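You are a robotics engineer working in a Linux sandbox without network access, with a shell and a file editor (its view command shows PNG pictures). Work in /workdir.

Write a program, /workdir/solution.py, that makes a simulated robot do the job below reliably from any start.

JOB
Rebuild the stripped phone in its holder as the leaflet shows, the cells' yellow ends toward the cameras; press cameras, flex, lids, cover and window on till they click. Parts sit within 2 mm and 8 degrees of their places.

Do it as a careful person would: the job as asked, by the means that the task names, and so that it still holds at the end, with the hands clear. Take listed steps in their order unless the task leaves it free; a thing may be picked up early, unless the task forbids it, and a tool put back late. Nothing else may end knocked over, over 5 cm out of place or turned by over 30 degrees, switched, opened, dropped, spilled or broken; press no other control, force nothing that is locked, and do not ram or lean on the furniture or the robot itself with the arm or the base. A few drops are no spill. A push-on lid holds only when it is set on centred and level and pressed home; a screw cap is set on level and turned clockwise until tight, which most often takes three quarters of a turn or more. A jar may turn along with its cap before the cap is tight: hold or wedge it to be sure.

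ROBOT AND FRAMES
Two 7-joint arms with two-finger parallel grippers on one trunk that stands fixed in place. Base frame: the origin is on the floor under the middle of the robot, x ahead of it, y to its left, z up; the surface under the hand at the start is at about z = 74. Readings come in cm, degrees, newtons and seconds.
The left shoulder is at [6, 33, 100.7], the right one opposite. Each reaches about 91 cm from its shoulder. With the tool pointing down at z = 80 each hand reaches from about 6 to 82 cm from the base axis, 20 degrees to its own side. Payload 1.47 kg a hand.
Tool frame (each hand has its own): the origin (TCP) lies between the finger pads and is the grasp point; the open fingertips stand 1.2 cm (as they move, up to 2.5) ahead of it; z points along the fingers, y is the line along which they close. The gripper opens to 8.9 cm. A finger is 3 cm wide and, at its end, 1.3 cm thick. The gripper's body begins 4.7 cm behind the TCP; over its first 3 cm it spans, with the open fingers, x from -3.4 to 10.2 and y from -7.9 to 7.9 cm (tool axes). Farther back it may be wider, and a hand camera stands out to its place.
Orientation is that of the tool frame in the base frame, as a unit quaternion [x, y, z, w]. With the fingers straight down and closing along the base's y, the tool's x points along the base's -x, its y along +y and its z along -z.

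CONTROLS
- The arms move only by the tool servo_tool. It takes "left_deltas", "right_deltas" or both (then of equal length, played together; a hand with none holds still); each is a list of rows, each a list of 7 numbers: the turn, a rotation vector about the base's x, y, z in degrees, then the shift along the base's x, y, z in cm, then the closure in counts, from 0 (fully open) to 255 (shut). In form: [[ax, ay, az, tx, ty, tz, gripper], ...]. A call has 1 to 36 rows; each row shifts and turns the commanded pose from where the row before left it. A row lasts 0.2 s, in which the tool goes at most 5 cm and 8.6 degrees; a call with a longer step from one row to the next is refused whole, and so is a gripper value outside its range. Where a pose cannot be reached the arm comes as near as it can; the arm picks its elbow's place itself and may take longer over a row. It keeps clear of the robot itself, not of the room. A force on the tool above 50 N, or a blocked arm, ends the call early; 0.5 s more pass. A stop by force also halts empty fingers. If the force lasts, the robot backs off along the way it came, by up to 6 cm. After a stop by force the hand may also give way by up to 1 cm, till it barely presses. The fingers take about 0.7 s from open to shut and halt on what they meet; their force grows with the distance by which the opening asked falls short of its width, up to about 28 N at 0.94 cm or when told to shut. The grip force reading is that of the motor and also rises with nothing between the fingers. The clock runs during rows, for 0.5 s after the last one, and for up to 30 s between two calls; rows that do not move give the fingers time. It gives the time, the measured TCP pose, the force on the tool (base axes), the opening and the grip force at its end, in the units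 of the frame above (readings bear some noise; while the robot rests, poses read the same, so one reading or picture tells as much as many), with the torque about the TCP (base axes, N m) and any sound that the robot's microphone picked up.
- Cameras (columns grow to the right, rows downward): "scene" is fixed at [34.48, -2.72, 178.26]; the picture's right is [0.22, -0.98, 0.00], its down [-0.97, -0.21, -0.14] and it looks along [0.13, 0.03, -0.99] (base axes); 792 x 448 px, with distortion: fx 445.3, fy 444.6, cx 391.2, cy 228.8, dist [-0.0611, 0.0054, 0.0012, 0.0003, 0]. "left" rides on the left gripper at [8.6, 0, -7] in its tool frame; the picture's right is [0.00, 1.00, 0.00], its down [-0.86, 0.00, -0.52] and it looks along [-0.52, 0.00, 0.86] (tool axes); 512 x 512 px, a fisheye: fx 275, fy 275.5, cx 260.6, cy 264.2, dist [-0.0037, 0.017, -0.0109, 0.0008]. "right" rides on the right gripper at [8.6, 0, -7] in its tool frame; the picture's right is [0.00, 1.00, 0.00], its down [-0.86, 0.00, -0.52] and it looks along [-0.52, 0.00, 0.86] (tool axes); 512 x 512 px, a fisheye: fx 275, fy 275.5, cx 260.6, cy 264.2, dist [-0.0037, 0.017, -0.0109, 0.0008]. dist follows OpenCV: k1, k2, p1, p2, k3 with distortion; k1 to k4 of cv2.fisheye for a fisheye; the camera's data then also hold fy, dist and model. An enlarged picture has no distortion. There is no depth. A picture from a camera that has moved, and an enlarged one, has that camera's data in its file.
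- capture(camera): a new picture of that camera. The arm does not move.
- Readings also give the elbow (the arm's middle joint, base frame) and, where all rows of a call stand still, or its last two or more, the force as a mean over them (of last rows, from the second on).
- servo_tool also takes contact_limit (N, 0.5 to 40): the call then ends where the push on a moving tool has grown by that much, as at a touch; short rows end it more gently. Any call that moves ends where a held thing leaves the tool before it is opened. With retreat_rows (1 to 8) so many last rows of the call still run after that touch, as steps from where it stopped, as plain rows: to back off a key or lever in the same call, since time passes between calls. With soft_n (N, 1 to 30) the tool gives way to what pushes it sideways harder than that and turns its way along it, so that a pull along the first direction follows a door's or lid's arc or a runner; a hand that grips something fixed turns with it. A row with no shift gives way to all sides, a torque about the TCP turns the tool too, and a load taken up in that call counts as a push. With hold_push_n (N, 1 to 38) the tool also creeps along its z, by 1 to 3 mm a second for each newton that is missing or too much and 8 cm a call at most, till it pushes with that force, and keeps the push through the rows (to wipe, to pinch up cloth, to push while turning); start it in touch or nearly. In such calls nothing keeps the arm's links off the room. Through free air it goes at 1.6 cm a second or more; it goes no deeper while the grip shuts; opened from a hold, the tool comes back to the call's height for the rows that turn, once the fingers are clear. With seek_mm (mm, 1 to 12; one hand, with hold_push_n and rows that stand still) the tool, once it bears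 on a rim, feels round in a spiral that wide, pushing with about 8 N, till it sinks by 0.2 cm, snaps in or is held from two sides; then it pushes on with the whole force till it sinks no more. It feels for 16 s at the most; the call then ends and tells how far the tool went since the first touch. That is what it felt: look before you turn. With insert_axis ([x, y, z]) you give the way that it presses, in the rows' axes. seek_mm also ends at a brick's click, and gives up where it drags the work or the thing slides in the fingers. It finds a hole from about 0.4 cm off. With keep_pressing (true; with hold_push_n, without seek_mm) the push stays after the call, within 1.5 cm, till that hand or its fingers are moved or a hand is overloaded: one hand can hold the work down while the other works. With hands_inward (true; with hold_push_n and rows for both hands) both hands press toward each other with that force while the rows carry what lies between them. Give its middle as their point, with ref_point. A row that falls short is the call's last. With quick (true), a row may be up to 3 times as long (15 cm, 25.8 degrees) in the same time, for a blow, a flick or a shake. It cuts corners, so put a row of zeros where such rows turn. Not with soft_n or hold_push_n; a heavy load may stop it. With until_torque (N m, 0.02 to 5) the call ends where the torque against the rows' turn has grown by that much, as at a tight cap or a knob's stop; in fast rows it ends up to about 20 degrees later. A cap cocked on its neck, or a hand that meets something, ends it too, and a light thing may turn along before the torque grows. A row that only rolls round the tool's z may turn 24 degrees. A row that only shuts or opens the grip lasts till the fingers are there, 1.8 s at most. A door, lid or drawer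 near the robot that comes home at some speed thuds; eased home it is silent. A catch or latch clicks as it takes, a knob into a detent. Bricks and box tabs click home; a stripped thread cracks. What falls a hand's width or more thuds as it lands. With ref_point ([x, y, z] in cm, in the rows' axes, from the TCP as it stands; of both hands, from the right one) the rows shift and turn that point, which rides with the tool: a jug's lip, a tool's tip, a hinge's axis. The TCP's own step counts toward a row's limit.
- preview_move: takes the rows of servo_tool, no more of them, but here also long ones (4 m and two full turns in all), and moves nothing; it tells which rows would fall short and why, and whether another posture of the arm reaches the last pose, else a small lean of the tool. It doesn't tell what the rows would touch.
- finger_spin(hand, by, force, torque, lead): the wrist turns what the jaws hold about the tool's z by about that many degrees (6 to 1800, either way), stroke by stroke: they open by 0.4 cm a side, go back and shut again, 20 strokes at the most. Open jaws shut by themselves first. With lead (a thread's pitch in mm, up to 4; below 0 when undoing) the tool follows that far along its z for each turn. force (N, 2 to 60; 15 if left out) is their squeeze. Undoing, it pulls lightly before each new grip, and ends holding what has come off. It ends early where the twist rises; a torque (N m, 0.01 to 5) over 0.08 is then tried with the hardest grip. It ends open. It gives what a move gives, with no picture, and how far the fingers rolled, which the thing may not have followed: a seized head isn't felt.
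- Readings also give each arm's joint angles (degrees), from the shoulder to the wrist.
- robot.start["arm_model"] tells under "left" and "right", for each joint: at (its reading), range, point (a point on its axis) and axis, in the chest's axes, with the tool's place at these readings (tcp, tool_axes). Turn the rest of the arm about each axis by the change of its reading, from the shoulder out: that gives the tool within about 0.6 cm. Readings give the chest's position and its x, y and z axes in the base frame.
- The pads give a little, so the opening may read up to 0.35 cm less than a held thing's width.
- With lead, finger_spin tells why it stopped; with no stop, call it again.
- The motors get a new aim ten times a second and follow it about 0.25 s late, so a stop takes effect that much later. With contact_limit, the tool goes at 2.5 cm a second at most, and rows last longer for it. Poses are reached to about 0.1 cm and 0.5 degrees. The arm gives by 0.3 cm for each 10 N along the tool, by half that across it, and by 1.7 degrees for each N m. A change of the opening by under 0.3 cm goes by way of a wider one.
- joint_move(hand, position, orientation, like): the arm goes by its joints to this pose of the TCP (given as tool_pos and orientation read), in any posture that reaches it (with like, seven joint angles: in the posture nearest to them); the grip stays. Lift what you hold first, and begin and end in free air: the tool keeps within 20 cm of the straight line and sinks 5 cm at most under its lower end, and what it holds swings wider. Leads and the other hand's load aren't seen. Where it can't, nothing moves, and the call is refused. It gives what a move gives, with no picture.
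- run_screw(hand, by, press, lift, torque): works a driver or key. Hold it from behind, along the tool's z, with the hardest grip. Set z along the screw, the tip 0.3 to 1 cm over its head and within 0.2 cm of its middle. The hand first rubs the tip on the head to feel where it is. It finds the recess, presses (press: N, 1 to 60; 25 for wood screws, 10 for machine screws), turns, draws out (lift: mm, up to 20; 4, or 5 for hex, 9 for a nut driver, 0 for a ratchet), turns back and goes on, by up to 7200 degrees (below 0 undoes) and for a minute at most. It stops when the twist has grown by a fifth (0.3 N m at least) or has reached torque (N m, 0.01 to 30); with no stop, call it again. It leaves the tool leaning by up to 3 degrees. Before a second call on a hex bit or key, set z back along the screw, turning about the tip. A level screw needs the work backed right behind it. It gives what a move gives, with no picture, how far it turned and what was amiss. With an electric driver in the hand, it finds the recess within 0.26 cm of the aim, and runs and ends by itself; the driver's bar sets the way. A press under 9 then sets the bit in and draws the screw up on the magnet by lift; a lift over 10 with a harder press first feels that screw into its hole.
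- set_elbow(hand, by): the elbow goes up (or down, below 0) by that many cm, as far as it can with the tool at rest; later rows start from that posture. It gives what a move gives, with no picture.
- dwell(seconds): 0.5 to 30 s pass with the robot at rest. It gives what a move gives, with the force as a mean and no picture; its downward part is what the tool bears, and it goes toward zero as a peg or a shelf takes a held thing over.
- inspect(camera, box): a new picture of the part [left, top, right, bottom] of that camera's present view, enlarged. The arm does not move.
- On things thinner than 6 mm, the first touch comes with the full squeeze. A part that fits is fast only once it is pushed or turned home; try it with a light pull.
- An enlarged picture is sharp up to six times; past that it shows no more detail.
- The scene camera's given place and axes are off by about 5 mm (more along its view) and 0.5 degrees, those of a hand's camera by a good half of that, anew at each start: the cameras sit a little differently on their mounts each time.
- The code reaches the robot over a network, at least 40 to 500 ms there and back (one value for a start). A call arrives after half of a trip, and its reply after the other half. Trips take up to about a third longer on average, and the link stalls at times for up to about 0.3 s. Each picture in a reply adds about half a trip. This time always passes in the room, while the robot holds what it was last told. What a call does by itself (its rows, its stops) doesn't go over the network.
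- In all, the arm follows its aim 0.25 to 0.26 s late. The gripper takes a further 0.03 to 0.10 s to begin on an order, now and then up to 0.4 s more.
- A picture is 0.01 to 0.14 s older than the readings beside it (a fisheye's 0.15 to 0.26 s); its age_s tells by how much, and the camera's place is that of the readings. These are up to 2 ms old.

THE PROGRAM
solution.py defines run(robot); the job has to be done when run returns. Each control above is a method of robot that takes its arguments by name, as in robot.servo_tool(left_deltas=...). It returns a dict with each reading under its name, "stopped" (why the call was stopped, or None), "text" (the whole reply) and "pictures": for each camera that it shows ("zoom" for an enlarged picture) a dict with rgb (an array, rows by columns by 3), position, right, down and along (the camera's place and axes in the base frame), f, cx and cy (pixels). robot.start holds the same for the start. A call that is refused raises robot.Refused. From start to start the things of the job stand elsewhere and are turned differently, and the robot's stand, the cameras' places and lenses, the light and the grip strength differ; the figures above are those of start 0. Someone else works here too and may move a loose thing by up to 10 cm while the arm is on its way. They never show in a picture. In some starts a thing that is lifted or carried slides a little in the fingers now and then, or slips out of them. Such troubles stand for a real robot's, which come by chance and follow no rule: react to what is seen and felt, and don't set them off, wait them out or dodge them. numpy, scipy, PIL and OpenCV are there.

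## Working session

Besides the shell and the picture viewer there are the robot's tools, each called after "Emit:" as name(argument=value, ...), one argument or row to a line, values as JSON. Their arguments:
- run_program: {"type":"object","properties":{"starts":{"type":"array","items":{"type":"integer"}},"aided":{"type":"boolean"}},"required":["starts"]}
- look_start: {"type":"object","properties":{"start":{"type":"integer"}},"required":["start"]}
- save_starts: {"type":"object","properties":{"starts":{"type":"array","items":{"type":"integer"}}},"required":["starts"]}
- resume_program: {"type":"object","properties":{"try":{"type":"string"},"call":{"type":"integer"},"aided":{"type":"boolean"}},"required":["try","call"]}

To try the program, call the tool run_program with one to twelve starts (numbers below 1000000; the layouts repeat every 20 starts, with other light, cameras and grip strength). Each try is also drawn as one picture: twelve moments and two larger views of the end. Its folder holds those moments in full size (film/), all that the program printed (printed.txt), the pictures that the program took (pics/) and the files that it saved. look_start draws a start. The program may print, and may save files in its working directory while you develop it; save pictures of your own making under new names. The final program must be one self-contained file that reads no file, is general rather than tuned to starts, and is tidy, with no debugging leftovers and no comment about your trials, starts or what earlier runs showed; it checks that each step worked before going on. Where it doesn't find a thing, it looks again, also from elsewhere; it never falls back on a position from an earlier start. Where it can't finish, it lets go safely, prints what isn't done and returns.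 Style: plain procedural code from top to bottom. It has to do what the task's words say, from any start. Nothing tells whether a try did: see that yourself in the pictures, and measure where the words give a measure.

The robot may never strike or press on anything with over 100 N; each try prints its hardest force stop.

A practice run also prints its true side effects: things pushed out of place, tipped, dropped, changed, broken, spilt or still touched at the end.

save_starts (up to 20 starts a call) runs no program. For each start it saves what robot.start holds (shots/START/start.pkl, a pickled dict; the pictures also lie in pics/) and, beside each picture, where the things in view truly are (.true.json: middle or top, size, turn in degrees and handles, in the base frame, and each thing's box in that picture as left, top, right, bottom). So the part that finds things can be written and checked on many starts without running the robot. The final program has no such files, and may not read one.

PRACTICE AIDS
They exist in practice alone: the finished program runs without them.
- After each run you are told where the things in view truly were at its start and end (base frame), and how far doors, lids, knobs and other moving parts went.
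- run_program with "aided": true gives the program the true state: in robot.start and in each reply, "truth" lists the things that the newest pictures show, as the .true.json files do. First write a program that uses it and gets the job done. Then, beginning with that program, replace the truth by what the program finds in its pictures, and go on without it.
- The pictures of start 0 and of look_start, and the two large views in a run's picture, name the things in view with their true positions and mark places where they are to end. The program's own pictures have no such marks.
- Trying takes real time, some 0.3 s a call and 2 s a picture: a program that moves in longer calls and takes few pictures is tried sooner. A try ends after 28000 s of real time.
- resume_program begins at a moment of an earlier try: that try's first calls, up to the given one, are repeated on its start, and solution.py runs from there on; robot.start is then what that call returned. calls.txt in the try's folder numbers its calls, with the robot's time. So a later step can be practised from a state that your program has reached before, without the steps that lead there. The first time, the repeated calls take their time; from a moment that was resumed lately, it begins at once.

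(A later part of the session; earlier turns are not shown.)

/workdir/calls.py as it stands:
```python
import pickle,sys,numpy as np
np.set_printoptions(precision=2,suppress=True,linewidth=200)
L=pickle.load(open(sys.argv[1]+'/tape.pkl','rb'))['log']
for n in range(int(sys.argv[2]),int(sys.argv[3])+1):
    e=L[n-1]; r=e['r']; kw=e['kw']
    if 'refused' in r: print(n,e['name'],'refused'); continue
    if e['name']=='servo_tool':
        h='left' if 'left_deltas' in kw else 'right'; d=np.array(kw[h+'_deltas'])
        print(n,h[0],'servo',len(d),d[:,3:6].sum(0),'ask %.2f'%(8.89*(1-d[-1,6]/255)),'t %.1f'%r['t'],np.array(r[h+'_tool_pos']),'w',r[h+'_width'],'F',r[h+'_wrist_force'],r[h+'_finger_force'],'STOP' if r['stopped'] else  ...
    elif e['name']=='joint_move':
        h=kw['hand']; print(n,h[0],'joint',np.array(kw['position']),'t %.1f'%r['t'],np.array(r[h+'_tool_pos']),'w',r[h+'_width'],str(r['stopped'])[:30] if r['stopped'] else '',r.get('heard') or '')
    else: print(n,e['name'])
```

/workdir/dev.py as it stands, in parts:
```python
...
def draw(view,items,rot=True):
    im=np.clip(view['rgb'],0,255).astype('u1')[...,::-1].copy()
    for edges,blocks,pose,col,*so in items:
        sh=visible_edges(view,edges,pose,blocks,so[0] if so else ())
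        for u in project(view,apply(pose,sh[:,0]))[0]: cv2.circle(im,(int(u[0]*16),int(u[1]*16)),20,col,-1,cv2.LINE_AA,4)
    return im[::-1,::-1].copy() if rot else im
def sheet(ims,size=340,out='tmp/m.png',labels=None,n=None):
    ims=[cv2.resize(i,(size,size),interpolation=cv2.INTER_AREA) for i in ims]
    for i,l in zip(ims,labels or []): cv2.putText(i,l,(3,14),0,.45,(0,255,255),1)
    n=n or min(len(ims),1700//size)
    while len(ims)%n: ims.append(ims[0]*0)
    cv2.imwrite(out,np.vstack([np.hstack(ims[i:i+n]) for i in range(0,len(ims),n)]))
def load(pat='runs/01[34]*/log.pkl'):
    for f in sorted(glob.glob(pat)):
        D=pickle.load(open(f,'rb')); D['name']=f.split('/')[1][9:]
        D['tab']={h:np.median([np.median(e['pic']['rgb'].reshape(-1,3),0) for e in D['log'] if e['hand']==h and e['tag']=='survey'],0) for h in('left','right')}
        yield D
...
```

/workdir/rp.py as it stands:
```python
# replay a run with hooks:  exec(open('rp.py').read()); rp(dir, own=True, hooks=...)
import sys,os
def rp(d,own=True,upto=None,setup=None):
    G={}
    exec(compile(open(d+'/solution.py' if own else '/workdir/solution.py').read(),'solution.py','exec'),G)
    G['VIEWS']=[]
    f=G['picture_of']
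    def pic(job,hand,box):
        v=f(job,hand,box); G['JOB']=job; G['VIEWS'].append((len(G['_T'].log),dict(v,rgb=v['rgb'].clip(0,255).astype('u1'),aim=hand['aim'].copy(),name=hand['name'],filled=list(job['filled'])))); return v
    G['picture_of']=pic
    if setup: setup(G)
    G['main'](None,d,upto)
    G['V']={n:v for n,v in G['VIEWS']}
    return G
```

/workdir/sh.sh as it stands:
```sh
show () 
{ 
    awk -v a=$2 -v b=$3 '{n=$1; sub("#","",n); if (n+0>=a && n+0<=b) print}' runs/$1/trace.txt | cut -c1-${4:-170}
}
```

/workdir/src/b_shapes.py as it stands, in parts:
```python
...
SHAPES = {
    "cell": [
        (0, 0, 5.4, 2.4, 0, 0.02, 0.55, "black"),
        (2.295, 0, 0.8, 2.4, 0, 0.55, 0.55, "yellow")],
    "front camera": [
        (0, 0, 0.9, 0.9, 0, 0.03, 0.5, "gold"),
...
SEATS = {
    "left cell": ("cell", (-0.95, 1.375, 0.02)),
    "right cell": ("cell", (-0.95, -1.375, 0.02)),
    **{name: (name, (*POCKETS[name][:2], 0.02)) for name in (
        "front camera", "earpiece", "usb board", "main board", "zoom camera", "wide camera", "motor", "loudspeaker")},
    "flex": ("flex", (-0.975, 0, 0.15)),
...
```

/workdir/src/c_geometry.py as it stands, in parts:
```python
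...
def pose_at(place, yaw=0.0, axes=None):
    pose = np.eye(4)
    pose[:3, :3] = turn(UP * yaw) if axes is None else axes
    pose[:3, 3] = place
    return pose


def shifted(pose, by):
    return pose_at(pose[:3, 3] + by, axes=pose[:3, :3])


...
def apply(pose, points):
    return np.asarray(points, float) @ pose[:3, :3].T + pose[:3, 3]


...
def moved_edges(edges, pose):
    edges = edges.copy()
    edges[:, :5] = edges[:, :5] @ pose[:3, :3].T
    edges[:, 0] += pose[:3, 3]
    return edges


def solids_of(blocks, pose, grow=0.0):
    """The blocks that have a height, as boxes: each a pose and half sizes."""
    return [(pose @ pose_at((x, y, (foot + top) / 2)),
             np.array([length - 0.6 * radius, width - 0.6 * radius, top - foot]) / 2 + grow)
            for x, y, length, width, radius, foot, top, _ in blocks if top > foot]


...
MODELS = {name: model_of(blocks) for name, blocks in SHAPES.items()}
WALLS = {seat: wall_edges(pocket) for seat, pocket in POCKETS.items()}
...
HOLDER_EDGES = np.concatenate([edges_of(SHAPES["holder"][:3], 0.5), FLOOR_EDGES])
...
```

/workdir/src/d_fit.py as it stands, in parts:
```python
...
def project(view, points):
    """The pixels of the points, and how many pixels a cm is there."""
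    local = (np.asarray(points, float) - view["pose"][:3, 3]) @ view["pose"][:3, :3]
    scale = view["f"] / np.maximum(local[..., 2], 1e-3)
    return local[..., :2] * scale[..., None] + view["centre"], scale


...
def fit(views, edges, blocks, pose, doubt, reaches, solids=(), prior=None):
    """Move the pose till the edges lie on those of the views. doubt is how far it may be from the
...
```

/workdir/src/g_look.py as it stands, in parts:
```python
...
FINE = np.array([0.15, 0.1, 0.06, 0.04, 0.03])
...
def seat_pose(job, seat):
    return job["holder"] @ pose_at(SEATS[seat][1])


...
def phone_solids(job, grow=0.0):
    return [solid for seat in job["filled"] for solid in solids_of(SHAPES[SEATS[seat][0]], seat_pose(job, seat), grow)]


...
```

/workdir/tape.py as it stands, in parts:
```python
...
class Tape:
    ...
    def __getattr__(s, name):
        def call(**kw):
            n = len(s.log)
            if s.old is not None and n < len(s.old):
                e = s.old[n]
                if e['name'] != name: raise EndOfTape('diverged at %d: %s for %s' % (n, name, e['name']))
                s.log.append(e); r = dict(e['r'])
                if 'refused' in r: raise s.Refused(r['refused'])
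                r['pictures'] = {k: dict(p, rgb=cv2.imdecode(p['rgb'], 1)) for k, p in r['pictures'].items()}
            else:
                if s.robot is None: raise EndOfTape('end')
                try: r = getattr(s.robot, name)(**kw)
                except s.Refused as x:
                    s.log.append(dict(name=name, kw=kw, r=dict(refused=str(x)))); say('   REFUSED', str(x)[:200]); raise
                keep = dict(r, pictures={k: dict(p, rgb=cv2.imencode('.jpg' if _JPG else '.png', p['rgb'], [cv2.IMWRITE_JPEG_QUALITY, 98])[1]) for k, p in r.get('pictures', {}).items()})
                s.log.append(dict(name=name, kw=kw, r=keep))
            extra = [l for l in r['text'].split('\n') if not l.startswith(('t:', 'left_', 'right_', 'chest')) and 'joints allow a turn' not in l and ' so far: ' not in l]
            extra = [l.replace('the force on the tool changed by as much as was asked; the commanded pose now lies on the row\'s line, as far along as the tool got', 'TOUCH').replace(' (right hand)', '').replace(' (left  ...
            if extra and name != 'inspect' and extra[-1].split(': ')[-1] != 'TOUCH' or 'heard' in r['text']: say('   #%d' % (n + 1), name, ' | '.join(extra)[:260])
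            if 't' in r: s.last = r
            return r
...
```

View /workdir/tmp/m.png

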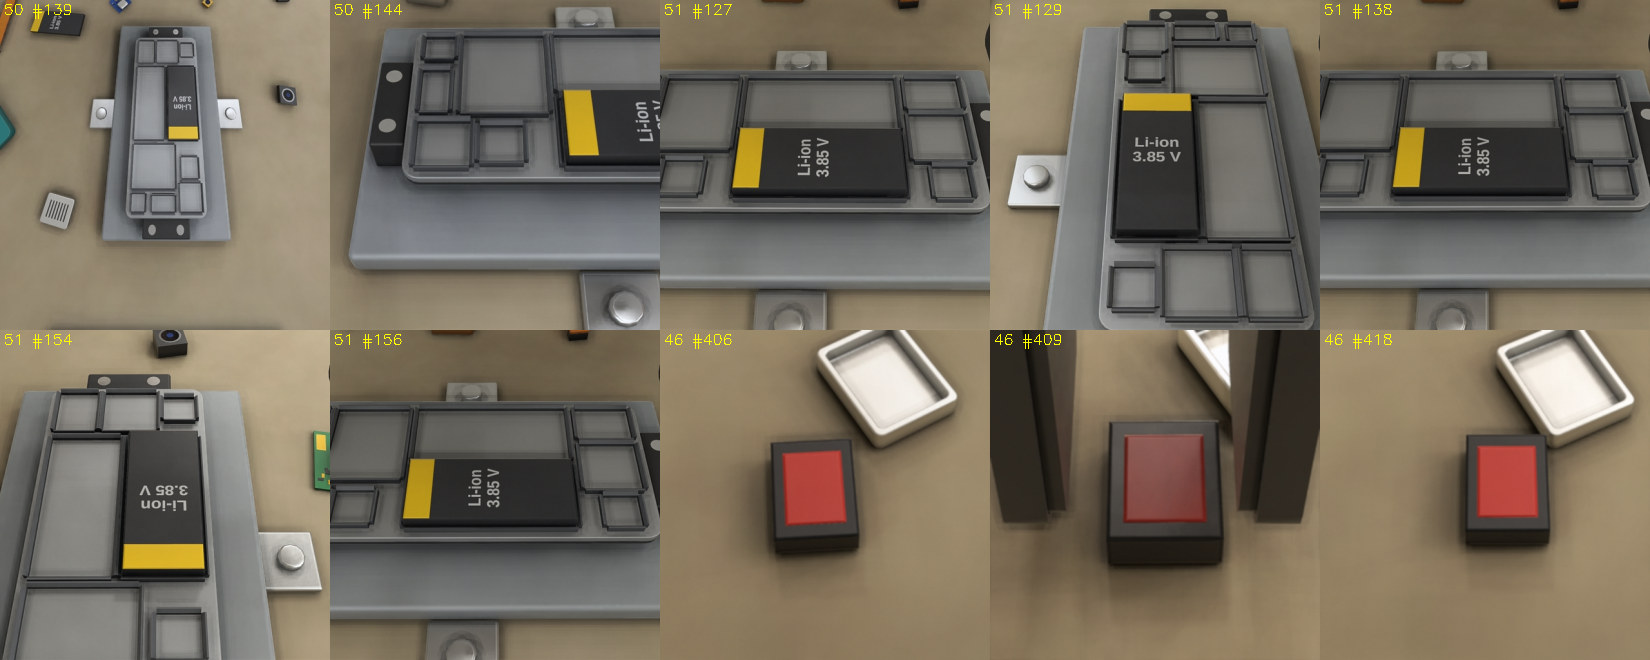

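```bash
cd /workdir; export OMP_NUM_THREADS=1; source sh.sh; python3 calls.py runs/022_start46 71 79; echo; python3 calls.py runs/022_start47 671 678; show 022_start47 660 690; echo; python3 calls.py runs/022_start53 163 172; show 022_start53 160 200; echo; show 022_start42 68 125 150;  show 022_start42 338 350;
```

```text
71 r servo 10 [ 0.    0.   -0.84] ask 3.00 t 110.5 [52.56 -7.69 77.61] w 2.93 F [0.1, -0.5, 0.0] 0.1 STOP 
72 r servo 4 [0. 0. 0.] ask 1.75 t 112.1 [52.58 -7.66 77.64] w 2.25 F [-0.1, 0.8, 0.6] 16.3  
73 r servo 5 [0.  0.  1.2] ask 1.75 t 113.8 [52.59 -7.74 78.75] w 2.25 F [-0.4, 0.7, -0.8] 15.9  
74 r servo 1 [0.   0.   2.78] ask 1.75 t 115.1 [52.68 -7.73 81.67] w 2.25 F [-0.8, 1.0, 0.0] 15.7  
75 r joint [ 50.47 -17.97  81.59] t 118.5 [ 50.46 -18.01  81.53] w 3.24  
76 r servo 4 [ 0.    0.   -3.17] ask 1.75 t 119.3 [ 50.46 -18.01  81.53] w 1.73 F [-0.9, 0.8, 0.1] 0.1 STOP 
77 r servo 36 [ 0.   0.  -6.1] ask 1.75 t 126.3 [ 50.57 -17.85  76.68] w 1.77 F [0.3, 0.1, -0.1] 0.0 STOP 
78 r servo 3 [0. 0. 0.] ask 2.17 t 127.7 [ 50.57 -17.86  76.68] w 2.15 F [-0.1, -1.2, 0.2] 0.2  
79 r servo 2 [0. 0. 1.] ask 2.17 t 128.8 [ 50.35 -17.97  77.46] w 2.15 F [-0.1, -0.3, -0.4] 0.2  

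671 r servo 1 [-0.09  0.01  0.  ] ask 6.40 t 954.0 [ 44.91 -37.48  77.48] w 6.42 F [0.0, -0.1, -0.2] 0.1  
672 r servo 18 [ 0.    0.   -1.67] ask 6.40 t 958.2 [ 44.93 -37.4   76.07] w 6.42 F [0.5, -0.5, 0.0] 0.1 STOP 
673 r servo 1 [0.   0.   0.35] ask 6.40 t 959.1 [ 44.81 -37.41  76.22] w 6.42 F [0.3, 0.4, 0.3] 0.0  
674 r servo 4 [0. 0. 0.] ask 5.45 t 960.7 [ 44.82 -37.22  76.42] w 5.9 F [-0.2, -0.1, 0.4] 12.8  
675 r servo 5 [0.  0.  1.2] ask 5.45 t 962.4 [ 44.88 -37.27  77.46] w 5.96 F [0.3, 0.0, -0.4] 0.0  
676 inspect
677 r servo 2 [0. 0. 4.] ask 5.45 t 963.6 [ 44.91 -37.27  77.59] w 5.46 F [0.7, 0.2, 0.7] 0.0 STOP 
678 r servo 2 [0.   0.   4.03] ask 5.45 t 964.7 [ 44.71 -37.19  81.74] w 5.46 F [0.1, -0.2, 0.2] 0.1  
#660 press copper lid 0.0 12 drag None clicks 6
#664 sight_seated copper lid [-0.04 -0.03  0.03] y-0.6 t1.4 0.84
#664 settle SETTLED copper lid True
#667 lying_flat cover 0.65 [ 44.9 -37.4] -> [ 44.86 -37.4   74.17] y-44.1 t0.2 0.96
#676 take cover right take 180 put 180 off 0.00 w 5.9 room 0.95/2.50 depth 0.60 gap 0.00 lean 0 slant 0 => [-0.05 -0.01 -2.31] y-180.0 t0.2 w 5.96 depth 0.74
   #677 servo_tool stopped in row 2: the held thing left the tool; the commanded pose is now the measured one
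#680 things_on_phone 
#682 glance [ 40.44 -35.42  94.02] y90.0 t0.0
#687 lying_flat cover 0.44 [ 45.  -37.4] -> [ 44.81 -37.49  74.05] y-43.6 t0.2 0.94

163 l servo 1 [0.04 0.15 0.  ] ask 1.40 t 270.8 [43.99 21.89 77.45] w 1.36 F [-0.9, 0.0, -0.3] 0.0  
164 l servo 14 [ 0.    0.   -1.21] ask 1.40 t 274.2 [43.95 21.82 76.55] w 1.36 F [1.1, 0.3, 0.4] 0.3 STOP 
165 l servo 8 [0. 0. 0.] ask 0.45 t 276.8 [43.97 21.87 76.51] w 0.92 F [-0.5, -0.5, 2.3] 19.6  
166 l servo 5 [0.  0.  1.2] ask 0.45 t 278.6 [43.89 21.89 77.58] w 0.92 F [0.5, -0.5, -0.8] 19.6  
167 inspect
168 l servo 2 [0.   0.   3.85] ask 0.45 t 280.6 [43.91 21.75 81.36] w 0.92 F [0.1, 0.2, -0.3] 19.5  
169 l joint [44.04 -7.08 81.6 ] t 285.0 [44.09 -7.03 81.5 ] w 0.52 stopped (left hand): the held  
170 l joint [44.09 -7.03 84.5 ] t 286.1 [44.08 -7.08 84.44] w 0.52  
171 l joint [ 32.  58. 104.] t 289.7 [ 32.09  57.94 104.01] w 0.52  
172 r joint [ 45.95 -30.97 104.  ] t 290.7 [ 45.92 -30.93 104.04] w 8.9  
#167 take front camera left take 180 put 0 off 0.00 w 0.9 room 0.50/0.31 depth 0.45 gap 0.14 lean 0 slant 0 => [ 0.06  0.02 -2.49] y179.7 t0.4 w 0.92 depth 0.49
   #169 joint_move stopped: the held thing left the tool; the commanded pose is now the measured one
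#175 things_on_phone 
#177 glance [31.93 -7.02 94.  ] y180.0 t0.0
#179 glance [45.93 -7.02 94.  ] y180.0 t0.0
#181 glance [ 40.53 -14.42  94.  ] y90.0 t0.0
#183 glance [35.13 -7.02 94.  ] y0.0 t0.0
#185 glance [ 45.93 -23.02  94.  ] y180.0 t0.0
#190 glance [40.53  0.38 94.  ] y-90.0 t0.0
#192 glance [45.93  8.98 94.  ] y180.0 t0.0
#194 glance [ 26.53 -14.42  94.  ] y90.0 t0.0
#197 glance [26.53  0.38 94.  ] y-90.0 t0.0

#68 lying_flat speaker lid 0.78 [ 59.  -16.9] -> [ 58.15 -17.53  74.06] y152.9 t0.1 0.45
#71 lying_anyhow speaker lid 2 views -> [ 59.   -17.02  75.22] y153.9 t1.1 0.77
#74 lying_flat copper lid 0.24 [41.6 -3.9] -> [41.56 -3.87 74.34] y-0.9 t7.1 0.00
#76 lying_anyhow copper lid 2 views -> [43.44 -2.28 73.84] y91.4 t22.5 0.34
#80 lying_flat window 0.18 [54.3 10.5] -> [53.85  8.84 74.05] y57.4 t0.1 0.23
#82 lying_anyhow window 2 views -> [54.49 10.46 75.41] y61.8 t42.7 0.30
#92 take speaker lid right take 90 put None off 0.00 w 2.2 room 0.99/0.00 depth 0.59 gap 0.00 lean 0 slant 0 => [-0.01  0.   -2.33] y-90.0 t1.1 w 2.29
#100 lay_down speaker lid 0.95 [ 52.5 -26. ]
#102 glance [ 50.92 -12.03  94.  ] y180.0 t0.0
#105 lying_flat copper lid 0.20 [45.6 -3.8] -> [45.57 -3.77 73.98] y-0.5 t8.1 0.00
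#107 lying_anyhow copper lid 2 views -> [43.63 -2.23 73.9 ] y90.0 t5.9 0.35
#109 lying_flat cell 1.78 [54.2  9.6] -> [54.14  9.7  73.96] y-113.9 t0.5 0.94
#117 take cell right take 270 put 270 off 0.00 w 5.4 room 0.55/0.36 depth 0.45 gap 0.09 lean 0 slant 0 => [ 0.04 -0.01 -2.28] y90.1 t0.8 w 5.42 depth 
#121 sight_held [0.03 0.09 0.43] y-0.1 t1.6 slid 0.01 0.70
#123 sight_held [-0.01 -0.05  0.42] y-0.1 t1.4 slid 0.01 0.70
#125 sight_held [-0.02 -0.03  0.14] y-0.2 t1.3 slid 0.01 0.72
#340 take wide camera left take 180 put None off 0.00 w 1.5 room 0.76/0.00 depth 0.60 gap 0.00 lean 0 slant 1 => [-0.05  0.01 -2.62] y-180.0 t4.2 w 1.53 depth 0.58
#347 lay_down wide camera 0.95 [42.6  4. ]
#350 lying_flat wide camera 0.95 [42.6  4. ] -> [42.46  3.79 74.06] y89.6 t0.1 0.95
```

```bash
cd /workdir; export OMP_NUM_THREADS=1; source sh.sh; show 022_start42 570 832 150 | grep -v glance; show 022_start55 545 600; show 022_start57 372 384;
```

```text
#573 things_on_phone copper lid 0.16 [38.4 -7.8]; copper lid 0.16 [38.2 -8.4]
#626 lying_flat copper lid 0.19 [70.6  5.7] -> [70.68  5.7  74.17] y-0.5 t11.1 0.00
#629 lying_anyhow copper lid 2 views -> [70.76  5.62 74.33] y6.1 t26.9 0.01
#632 lying_flat copper lid 0.16 [38.4 -7.8] -> [39.97 -8.39 73.87] y89.5 t0.1 0.51
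#634 lying_anyhow copper lid 2 views -> [39.96 -9.42 75.82] y90.0 t33.6 0.52
#641 take copper lid left take 0 put None off 0.00 w 2.2 room -1.10/0.00 depth 0.34 gap 0.00 lean 0 slant 0 => None w 1.70
#646 lying_flat copper lid 1.52 [40.  -9.3] -> [38.89 -7.66 73.91] y102.8 t0.1 0.47
#648 lying_anyhow copper lid 2 views -> [41.87 -8.75 74.91] y83.7 t34.1 0.41
#653 things_on_phone copper lid 0.21 [45.4 -4.7]; copper lid 0.15 [39.  -8.1]
#710 lying_flat copper lid 0.21 [45.4 -4.7] -> [45.43 -4.72 77.35] y-0.7 t7.8 0.00
#712 lying_anyhow copper lid 2 views -> [44.15 -4.01 77.29] y177.7 t33.1 0.17
#715 lying_flat copper lid 0.19 [ 72.3 -36.6] -> [ 72.33 -36.58  73.77] y4.1 t5.0 0.00
#718 lying_anyhow copper lid 2 views -> [ 72.38 -36.61  73.89] y7.2 t8.9 0.03
#721 lying_flat copper lid 0.15 [39.  -8.1] -> [39.04 -8.05 77.63] y89.4 t11.2 0.00
#723 lying_anyhow copper lid 2 views -> [38.9  -7.01 77.77] y-0.1 t25.9 0.18
#725 lying_flat copper lid 0.15 [36.3  4.3] -> [36.26  4.27 73.29] y36.9 t1.5 0.00
#727 lying_anyhow copper lid 2 views -> [36.28  4.27 73.2 ] y33.3 t3.3 0.03
#730 lying_flat copper lid 0.15 [ 71.6 -38.1] -> [ 71.55 -38.09  74.37] y95.7 t2.9 0.00
#733 lying_anyhow copper lid 2 views -> [ 71.48 -38.1   74.27] y94.5 t6.4 0.01
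#736 lying_flat cover 0.79 [ 47.1 -33. ] -> [ 47.08 -33.18  74.35] y170.2 t1.3 0.82
#738 lying_anyhow cover 2 views -> [ 47.1  -33.2   74.39] y170.3 t3.7 0.89
#746 take cover right take 0 put None off 0.00 w 5.9 room 1.34/0.00 depth 0.76 gap 0.00 lean 0 slant 3 => [-0.02  0.06 -2.32] y0.0 t3.7 w 5.95 depth 0
#753 lay_down cover 0.95 [ 46.5 -34.1]
#758 things_on_phone copper lid 0.16 [38.5 -8. ]; copper lid 0.16 [41.6 -4.5]
#800 lying_flat copper lid 0.16 [41.6 -4.5] -> [41.63 -4.54 76.28] y-0.5 t6.2 0.00
#802 lying_anyhow copper lid 2 views -> [41.42 -4.3  75.78] y0.0 t3.5 0.08
#804 lying_flat copper lid 0.16 [38.5 -8. ] -> [38.42 -7.92 76.06] y91.3 t27.8 0.00
#806 lying_anyhow copper lid 2 views -> [36.59 -7.81 74.52] y89.1 t25.4 0.12
#811 lying_flat cover 0.95 [ 46.5 -34.1] -> [ 46.57 -34.01  74.38] y179.5 t1.4 0.82
#813 lying_anyhow cover 2 views -> [ 46.58 -34.02  74.34] y179.7 t3.6 0.77
#821 take cover right take 0 put None off 0.00 w 5.9 room 1.29/0.00 depth 0.75 gap 0.00 lean 0 slant 3 => [-0.02  0.06 -2.32] y0.0 t3.6 w 6.00 depth 0
#828 lay_down cover 0.95 [ 46.5 -34.1]
   #545 servo_tool head pan, tilt: [-24.5, 58.5]
   #547 servo_tool head pan, tilt: [-24.5, 58.5]
   #548 servo_tool head pan, tilt: [-24.5, 58.5]
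#549 take speaker lid right take 90 put 270 off 0.43 w 2.2 room 0.40/0.11 depth 0.40 gap 0.29 lean 0 slant 0 => [-0.54  0.01 -2.49] y-90.0 t0.1 w 2.22 depth 0.41
   #550 servo_tool head pan, tilt: [-24.5, 58.5]
   #551 joint_move head pan, tilt: [-24.5, 58.5]
   #552 servo_tool head pan, tilt: [-24.5, 58.5]
#553 sight_held [0.01 0.06 0.34] y-180.0 t0.3 slid 0.02 0.70
   #554 servo_tool head pan, tilt: [-24.5, 58.5]
#555 sight_held [0.   0.02 0.45] y179.9 t0.3 slid 0.02 0.70
#557 sight_held [ 0.08 -0.    0.27] y179.9 t0.2 slid 0.02 0.69
   #558 servo_tool head pan, tilt: [-24.5, 58.5]
   #559 servo_tool head pan, tilt: [-24.5, 58.5]
   #560 servo_tool head pan, tilt: [-24.5, 58.5]
   #562 joint_move head pan, tilt: [-24.5, 58.5]
   #563 joint_move head pan, tilt: [-24.5, 58.5]
#564 sight_seated speaker lid [-0.1  -0.08  0.35] y-0.9 t2.5 0.43
#564 settle SETTLED speaker lid False
   #565 joint_move head pan, tilt: [-24.5, 58.5]
   #566 joint_move head pan, tilt: [-24.5, 58.5]
   #567 joint_move head pan, tilt: [-24.5, 58.5]
#568 things_on_phone speaker lid 0.66 [ 38.5 -17.4]; speaker lid 0.21 [ 46.8 -13.2]; speaker lid 0.47 [ 39.1 -17.3]
   #569 joint_move head pan, tilt: [-24.5, 58.5]
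   #570 joint_move head pan, tilt: [-24.5, 58.5]
   #571 joint_move head pan, tilt: [-24.5, 58.5]
#572 lying_flat speaker lid 0.66 [ 38.5 -17.4] -> [ 38.83 -19.48  74.01] y4.7 t0.1 0.40
   #573 joint_move head pan, tilt: [-24.5, 58.5]
   #574 joint_move head pan, tilt: [-24.5, 58.5]
#575 lying_anyhow speaker lid 2 views -> [ 38.54 -17.16  77.02] y-0.3 t17.0 0.82
   #576 joint_move head pan, tilt: [-24.5, 58.5]
   #577 joint_move head pan, tilt: [-24.5, 58.5]
   #578 servo_tool head pan, tilt: [-24.5, 58.5]
   #579 servo_tool head pan, tilt: [-24.5, 58.5]
   #581 servo_tool head pan, tilt: [-24.5, 58.5]
   #582 servo_tool head pan, tilt: [-24.5, 58.5]
   #583 servo_tool head pan, tilt: [-24.5, 58.5]
   #584 servo_tool head pan, tilt: [-24.5, 58.5]
#584 take speaker lid right take 270 put None off 0.00 w 2.2 room 0.27/0.00 depth 0.47 gap 0.00 lean 0 slant 7 => [-0.11 -0.05 -2.43] y89.0 t17.0 w 2.29 depth 0.47
   #585 joint_move head pan, tilt: [-24.5, 58.5]
   #586 joint_move head pan, tilt: [-24.5, 58.5]
   #587 joint_move head pan, tilt: [-24.5, 58.5]
   #588 servo_tool head pan, tilt: [-24.5, 58.5]
   #590 servo_tool head pan, tilt: [-24.5, 58.5]
   #591 servo_tool head pan, tilt: [-24.5, 58.5]
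   #592 servo_tool head pan, tilt: [-24.5, 58.5]
#592 lay_down speaker lid 0.95 [ 36.6 -24.9]
   #593 joint_move head pan, tilt: [-24.5, 58.5]
   #594 servo_tool head pan, tilt: [-24.5, 58.5]
#595 lying_flat speaker lid 0.95 [ 36.6 -24.9] -> [ 36.58 -24.92  74.12] y89.6 t0.0 0.98
   #596 servo_tool head pan, tilt: [-24.5, 58.5]
   #597 servo_tool head pan, tilt: [-24.5, 58.5]
   #599 servo_tool head pan, tilt: [-24.5, 58.5]
#374 take loudspeaker right take 0 put None off -0.56 w 1.4 room 0.50/0.00 depth 0.50 gap 0.00 lean -4 slant 0 => [ 0.53  0.01 -2.7 ] y0.1 t4.2 w 1.39 depth 0.29
#382 lay_down loudspeaker 0.95 [ 56.9 -15. ]
```

```bash
cd /workdir; export OMP_NUM_THREADS=1; sed -i "s/and ' so far: ' not in l/and ' so far: ' not in l and not l.startswith('head pan')/" tape.py; grep -c "head pan" runs/022_start*/trace.txt | tr '\n' ' '; grep -m2 -B2 "head pan" runs/022_start55/trace.txt | cut -c1-150; cat > t26.py <<'E'
exec(open('rp.py').read()); exec(open('dev.py').read())
import pickle
REC=[]
def setup(G):
    f=G['sight_seated']
    def ss(job,hand,seat):
        n0=len(G['_T'].log); fit0=G['fit']; got=[]
        def ft(views,*a,**k):
            if len(views)==2: got.append(views)
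            return fit0(views,*a,**k)
        G['fit']=ft; r=f(job,hand,seat); G['fit']=fit0
        if got: REC.append(dict(n=len(G['_T'].log),seat=seat,views=[dict(v,rgb=v['rgb'].clip(0,255).astype('u1')) for v in got[0]],off=r[0],share=r[1],holder=job['holder'],filled=list(job['filled'])))
        return r
    G['sight_seated']=ss
import sys
for s in sys.argv[1:]:
    REC.clear(); G=rp('runs/'+s,setup=setup); pickle.dump(REC,open('tmp/seated_%s.pkl'%s,'wb')); del G
E
(python3 t26.py 022_start51 022_start41 022_start43 022_start47 022_start49 & python3 t26.py 022_start52 022_start55 022_start57 022_start42 022_start46; wait); ls -la tmp/seated*
```

```text
runs/022_start41/trace.txt:0 runs/022_start42/trace.txt:0 runs/022_start43/trace.txt:0 runs/022_start46/trace.txt:0 runs/022_start47/trace.txt:0 runs/022_start49/trace.txt:0 runs/022_start50/trace.txt:0 runs/022_start51/trace.txt:0 runs/022_start52/trace.txt:0 runs/022_start53/trace.txt:0 runs/022_start55/trace.txt:483 runs/022_start57/trace.txt:0    #1 joint_move head pan, tilt: [-24.5, 58.5]
   #2 joint_move head pan, tilt: [-24.5, 58.5]
Stopped: the left cell could not be fitted. Not done: left cell, right cell, front camera, earpiece, usb board, main board, zoom camera, wide camera, motor, loudspeaker, flex, speaker lid, copper lid, cover, window
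Stopped: the copper lid could not be fitted. Not done: copper lid, cover, window
Stopped: the loudspeaker could not be fitted. Not done: loudspeaker, flex, speaker lid, copper lid, cover, window
-rw-r--r-- 1 agent agent 39415506 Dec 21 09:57 tmp/seated_022_start41.pkl
-rw-r--r-- 1 agent agent 31532330 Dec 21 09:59 tmp/seated_022_start42.pkl
-rw-r--r-- 1 agent agent 36262264 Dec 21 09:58 tmp/seated_022_start43.pkl
-rw-r--r-- 1 agent agent 20495982 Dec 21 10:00 tmp/seated_022_start46.pkl
-rw-r--r-- 1 agent agent 42568715 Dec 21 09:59 tmp/seated_022_start47.pkl
-rw-r--r-- 1 agent agent 36262266 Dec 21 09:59 tmp/seated_022_start49.pkl
-rw-r--r-- 1 agent agent 47297127 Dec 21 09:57 tmp/seated_022_start51.pkl
-rw-r--r-- 1 agent agent 36262266 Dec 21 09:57 tmp/seated_022_start52.pkl
-rw-r--r-- 1 agent agent 42568701 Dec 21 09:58 tmp/seated_022_start55.pkl
-rw-r--r-- 1 agent agent 36262265 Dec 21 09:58 tmp/seated_022_start57.pkl
```

```bash
cd /workdir; export OMP_NUM_THREADS=1; cat > t27.py <<'E'
exec(open('dev.py').read())
def seated(s):
    R=pickle.load(open('tmp/seated_022_start%d.pkl'%s,'rb'))
    for r in R:
        for v in r['views']: v['rgb']=v['rgb'].astype('f4')
    return R
if __name__=='__main__':
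    R=seated(51); ims=[]
    for r in R:
        if r['n'] in (147,156):
            place=r['holder']@pose_at((-0.95,1.375,0.02)); m=MODELS['cell']; e=m['edges'][m['edges'][:,0,2]>.3]
            for v in r['views']:
                v=dict(v,rgb=(v['rgb']/255)**.6*255)
                im=draw(v,[(e,m['blocks'],place,(0,255,0)),(e,m['blocks'],place@r['off'],(0,0,255))],rot=False)
                u=project(v,apply(place,m['edges'][:,0]))[0]; a=np.maximum(u.min(0)-30,0).astype(int); n=int((u.max(0)-u.min(0)).max()+60)
                ims.append(im[a[1]:a[1]+n,a[0]:a[0]+n])
    sheet(ims[:4],750,n=2)
E
python3 t27.py; python3 - <<'E'
import pickle,glob,numpy as np
for f in sorted(glob.glob('/workdir/runs/022*/tape.pkl')):
    s=pickle.load(open(f,'rb'))['start']; print(f[-11:-9],s['chest position'],np.round(s['chest axes'],2).tolist()[0],[k for k in s if 'head' in k])
for j in s['arm_model']['right']['joints'] if 'joints' in s['arm_model']['right'] else [s['arm_model']['right']]: print(j)
E
```

```text
41 [-0.06, 0.04, 100.74] [1.0, 0.0, 0.0] []
42 [-0.0, -0.05, 100.76] [1.0, 0.0, 0.0] []
43 [0.04, -0.01, 100.79] [1.0, 0.0, 0.0] []
46 [-0.05, -0.11, 100.64] [1.0, 0.0, 0.0] []
47 [0.04, -0.12, 100.7] [1.0, 0.0, 0.0] []
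49 [0.03, -0.05, 100.74] [1.0, 0.0, 0.0] []
50 [-0.04, 0.03, 100.78] [1.0, 0.0, 0.0] []
51 [0.02, 0.0, 100.68] [1.0, 0.0, 0.0] []
52 [0.01, 0.01, 100.7] [1.0, 0.0, 0.0] []
53 [0.15, 0.04, 100.71] [1.0, 0.0, 0.0] []
55 [-0.01, -0.01, 100.66] [1.0, 0.0, 0.0] ['head pan, tilt']
57 [-0.02, -0.01, 100.76] [1.0, 0.0, 0.0] []
{'at': [61.18, -22.26, -34.24, 124.32, -12.77, 74.74, -147.63], 'range': [[-175.0, 175.0], [-116.0, 118.0], [-175.0, 175.0], [-3.0, 181.0], [-175.0, 175.0], [-95.0, 178.0], [-175.0, 175.0]], 'point': [[6.0, -33.0, 0.0], [6.0, -33.0, 0.0], [0.65, -42.73, 27.12], [5.17, -40.63, 28.76], [35.67, -23.31, 27.04], [35.67, -23.31, 27.04], [42.09, -19.24, 17.34]], 'axis': [[0.0, 0.0, 1.0], [-0.8761, 0.4821, 0.0], [-0.1826, -0.3319, 0.9255], [-0.4734, 0.8547, 0.2132], [0.8147, 0.5168, -0.2631], [-0.5357, 0.8444, -0.0001], [0.0001, -0.0001, -1.0]], 'slides': [False, False, False, False, False, False, False], 'tcp': [42.09, -19.24, 2.36], 'tool_axes': [[-1.0, -0.0004, -0.0001], [-0.0004, 1.0, -0.0001], [0.0001, -0.0001, -1.0]]}
```

View /workdir/tmp/m.png

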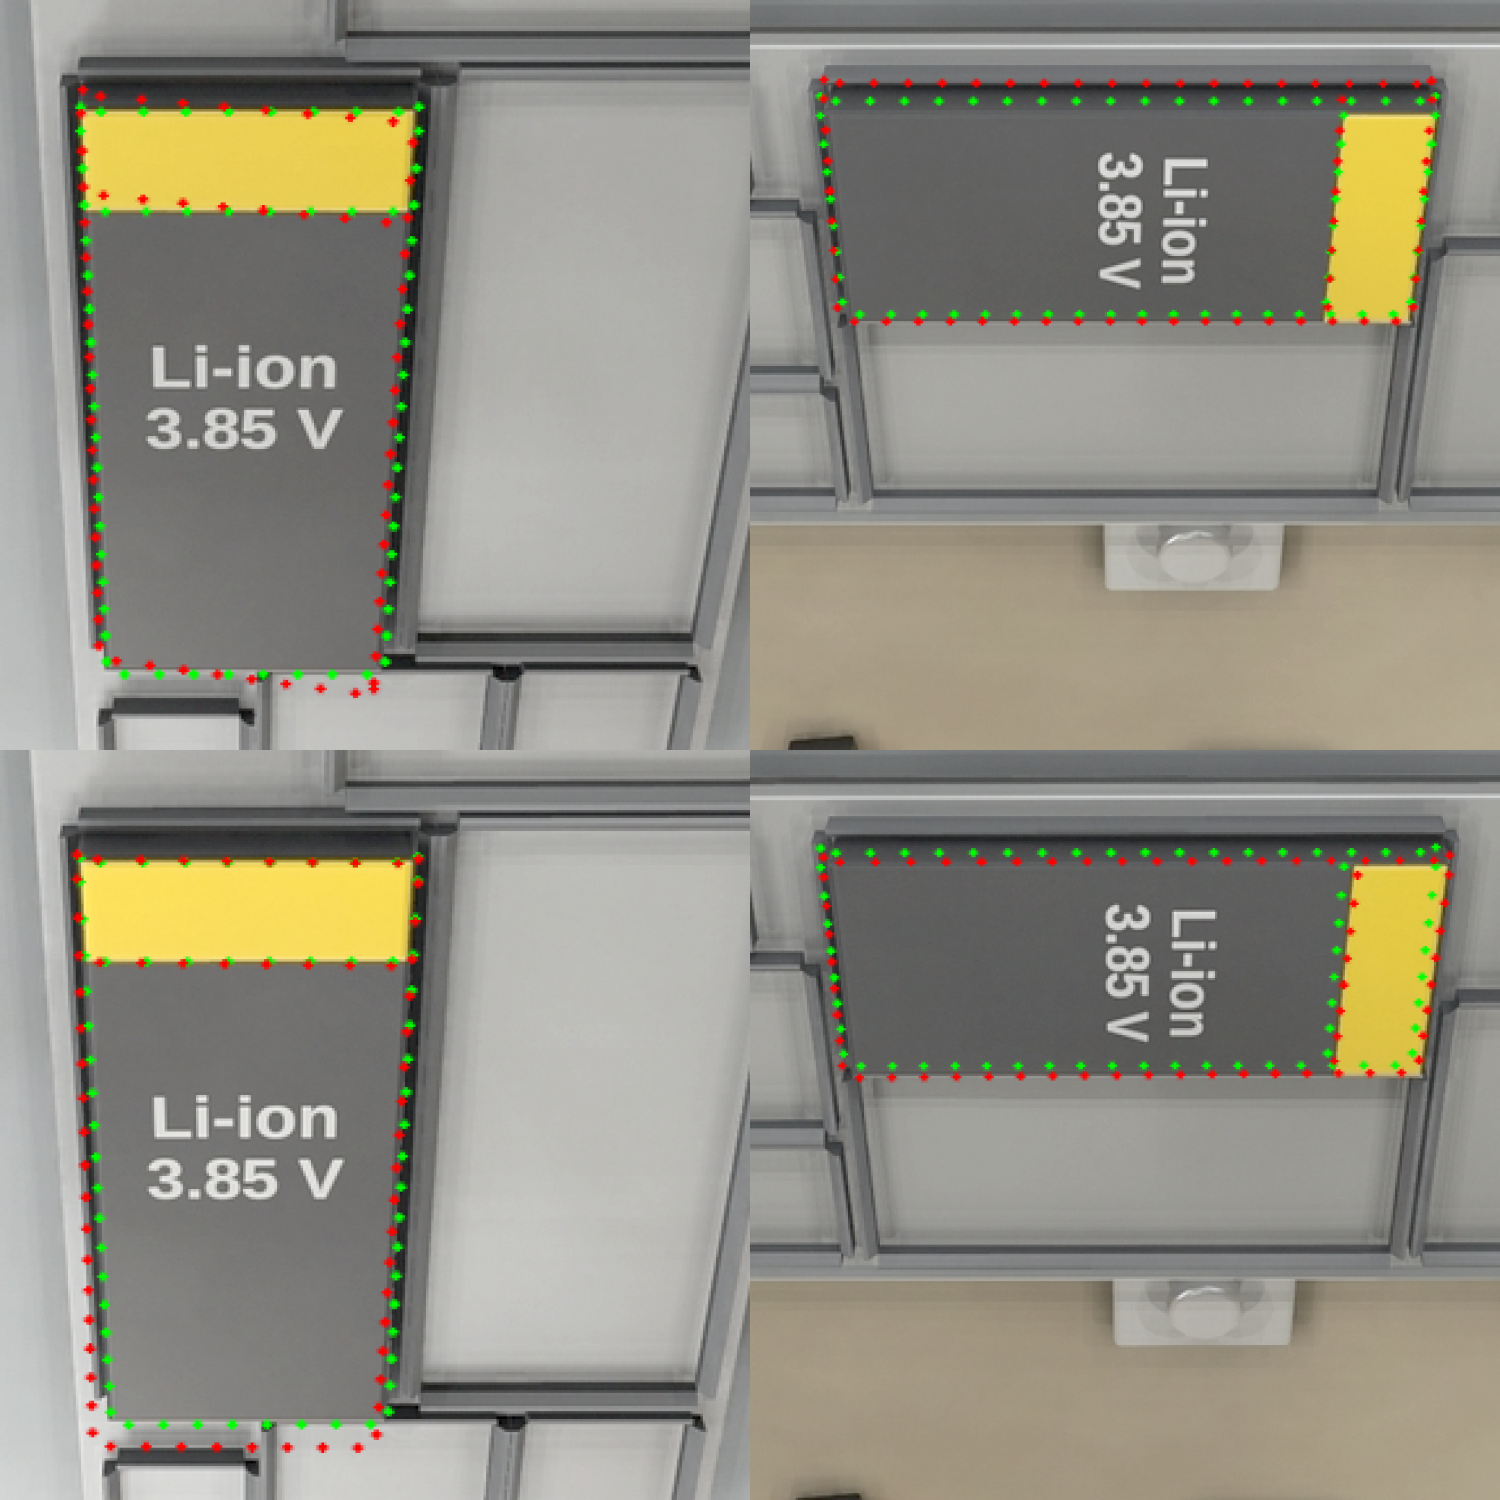

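```bash
cd /workdir; export OMP_NUM_THREADS=1; cat > t28.py <<'E'
exec(open('t27.py').read().split("if __name__")[0])
import time
def phone_edges(job):
    edges = [HOLDER_EDGES] + [walls for seat, walls in WALLS.items() if seat not in job["filled"]]
    for seat in job["filled"]:
        placed = moved_edges(MODELS[SEATS[seat][0]]["edges"], pose_at(SEATS[seat][1]))
        edges.append(placed[placed[:, 0, 2] > 0.4])
    return np.concatenate(edges)
if __name__=='__main__':
  R=seated(51); ims=[]
  for r in R:
    if r['n'] in (147,156):
        job=dict(holder=r['holder'],filled=r['filled']); place=seat_pose(job,r['seat']); m=MODELS['cell']
        v=r['views'][1] if r['n']==147 else r['views'][1]
        so=phone_solids(job,-.02)+solids_of(m['blocks'],place,.25); E=phone_edges(job)
        for d in [(0,0),(.13,0),(-.13,0),(0,.13),(0,-.13)]:
            p,s=fit([v],E,SHAPES['holder'],shifted(job['holder'],np.r_[d,0]),(0.1, 0.1, 0.07, 0.08, 0.08, 0.08),FINE[1:],so,prior=job['holder'])
            print(r['n'],d,(p-job['holder'])[:3,3],'%.2f'%s)
        ims.append(draw(dict(v,rgb=(v['rgb']/255)**.7*255),[(E,SHAPES['holder'],job['holder'],(0,255,0),so)],rot=False))
  sheet(ims,840,n=2)
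E
python3 t28.py
```

```text
147 (0, 0) [0.001 0.016 0.006] 0.60
147 (0.13, 0) [ 0.093 -0.03  -0.076] 0.58
147 (-0.13, 0) [-0.068 -0.057 -0.105] 0.59
147 (0, 0.13) [0.001 0.063 0.004] 0.74
147 (0, -0.13) [ 0.002 -0.133  0.014] 0.83
156 (0, 0) [-0.004 -0.008 -0.013] 0.70
156 (0.13, 0) [ 0.116 -0.019 -0.031] 0.69
156 (-0.13, 0) [-0.088 -0.032 -0.049] 0.62
156 (0, 0.13) [-0.026  0.043 -0.062] 0.52
156 (0, -0.13) [ 0.011 -0.156  0.029] 0.80
```

View /workdir/tmp/m.png

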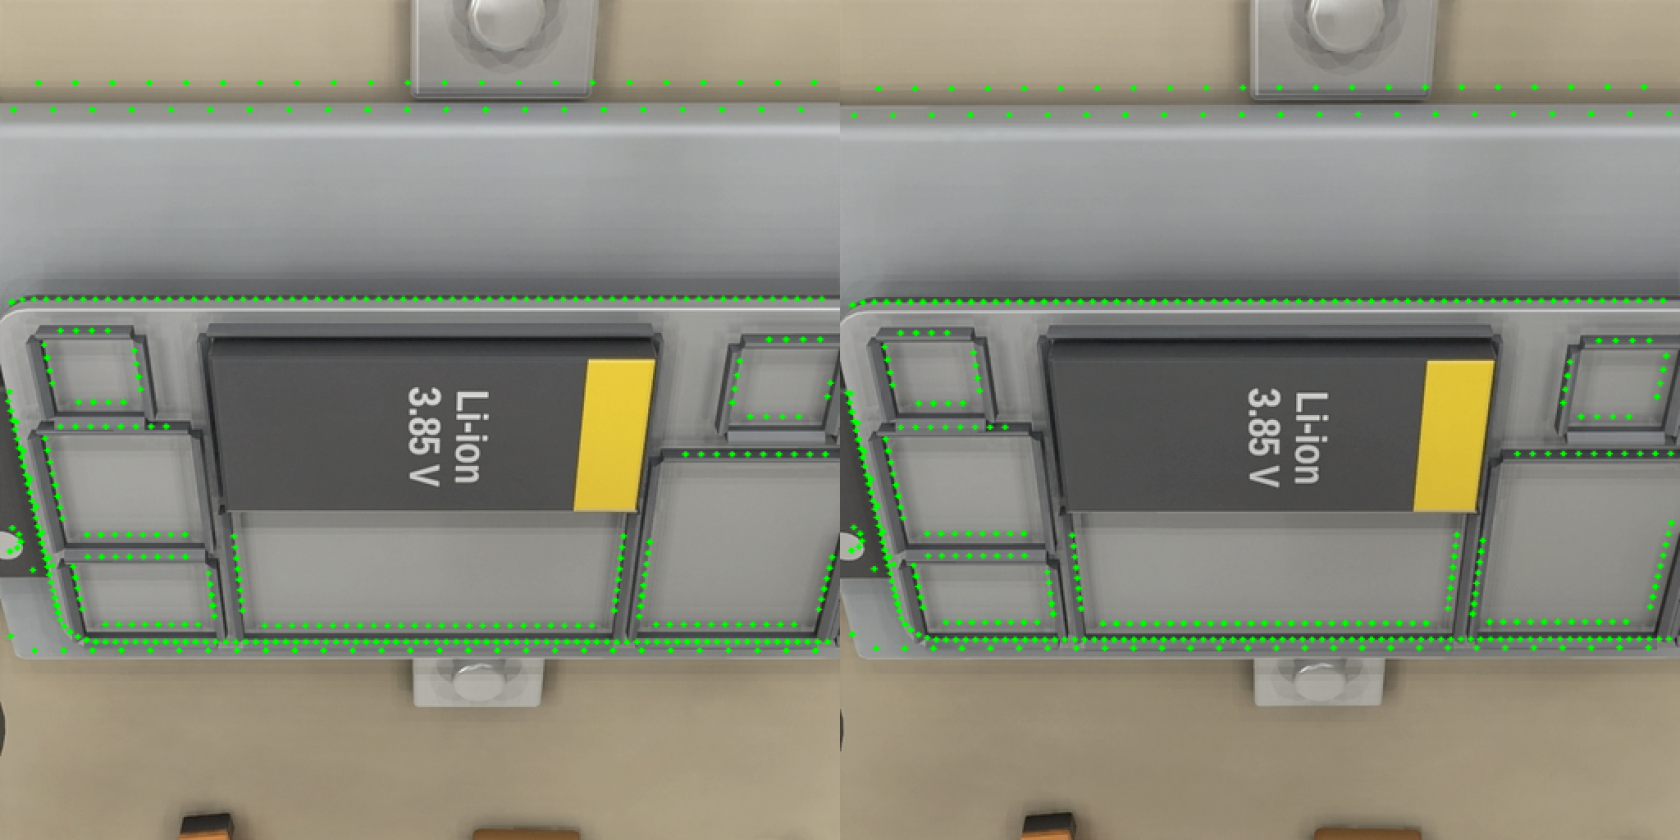

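```bash
cd /workdir; export OMP_NUM_THREADS=1; rm tmp/seated_*; cat > t29.py <<'E'
# record the raw inputs of sight_held and sight_seated
exec(open('rp.py').read())
import pickle,sys,numpy as np,cv2
REC=[]
def pack(v): return dict(v,rgb=cv2.imencode('.png',(v['rgb']/1.2).clip(0,255).round().astype('u1'))[1])
def setup(G):
    cur=[]
    la=G['look_at']
    def look(job,hand,m,r):
        v=la(job,hand,m,r); cur.append(dict(pack(v),who=hand['name'])); return v
    G['look_at']=look
    def hook(name):
        f=G[name]
        def g(job,hand,*a):
            cur.clear(); r=f(job,hand,*a)
            REC.append(dict(kind=name,n=len(G['_T'].log),args=a,views=list(cur),r=r,holder=job['holder'],filled=list(job['filled']))); return r
        G[name]=g
    hook('sight_seated'); hook('sight_held')
for s in sys.argv[1:]:
    REC.clear(); G=rp('runs/'+s,setup=setup); pickle.dump(REC,open('tmp/rec_%s.pkl'%s,'wb')); del G
E
(python3 t29.py 022_start51 022_start41 022_start43 022_start47 022_start49 & python3 t29.py 022_start52 022_start55 022_start57 022_start42 022_start46; wait) >/dev/null; du -sh tmp/rec* | head -3; grep -h calibrate runs/022_start{51,41,43,55}/trace.txt | cut -c1-150
```

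```text
33M	tmp/rec_022_start41.pkl
22M	tmp/rec_022_start42.pkl
32M	tmp/rec_022_start43.pkl
#12 calibrate right [ 0.4  -0.04 -0.24] [-0.03 -0.03 -0.09] | ['[38.44 -5.02 76.57] y0.0 t0.2', '[38.39 -4.94 76.59] y0.1 t0.2']
#24 calibrate left [-0.11  0.09 -0.56] [ 0.1  -0.14  0.13] | ['[38.41 -4.85 76.56] y-0.0 t0.1', '[38.41 -4.89 76.53] y0.0 t0.2']
#12 calibrate right [ 0.27 -0.27 -0.41] [ 0.27  0.   -0.21] | ['[38.58 -9.94 76.52] y-0.0 t0.2', '[38.57 -9.98 76.57] y-0.0 t0.1']
#24 calibrate left [ 0.41  0.17 -0.49] [ 0.06 -0.15 -0.27] | ['[ 38.5  -10.03  76.64] y0.0 t0.1', '[ 38.44 -10.05  76.51] y-0.0 t0.2']
#11 calibrate right [-0.25  0.07  0.8 ] [-0.51 -0.25 -0.19] | ['[48.57 -5.08 76.61] y0.1 t0.2', '[48.48 -5.   76.41] y0.0 t0.2']
#23 calibrate left [-0.    0.14  0.08] [-0.27  0.18  0.34] | ['[48.43 -4.97 76.69] y-0.1 t0.1', '[48.5  -4.97 76.57] y-0.1 t0.1']
#12 calibrate right [ 0.28 -0.17  0.18] [-0.08 -0.35  0.01] | ['[ 43.52 -14.99  76.52] y0.0 t0.1', '[ 43.53 -14.96  76.55] y0.0 t0.1']
#27 calibrate left [ 0.33 -0.23 -0.37] [ 0.02  0.09 -0.03] | ['[ 43.38 -14.89  76.56] y-0.0 t0.1', '[ 43.45 -14.99  76.6 ] y0.1 t0.1']
```

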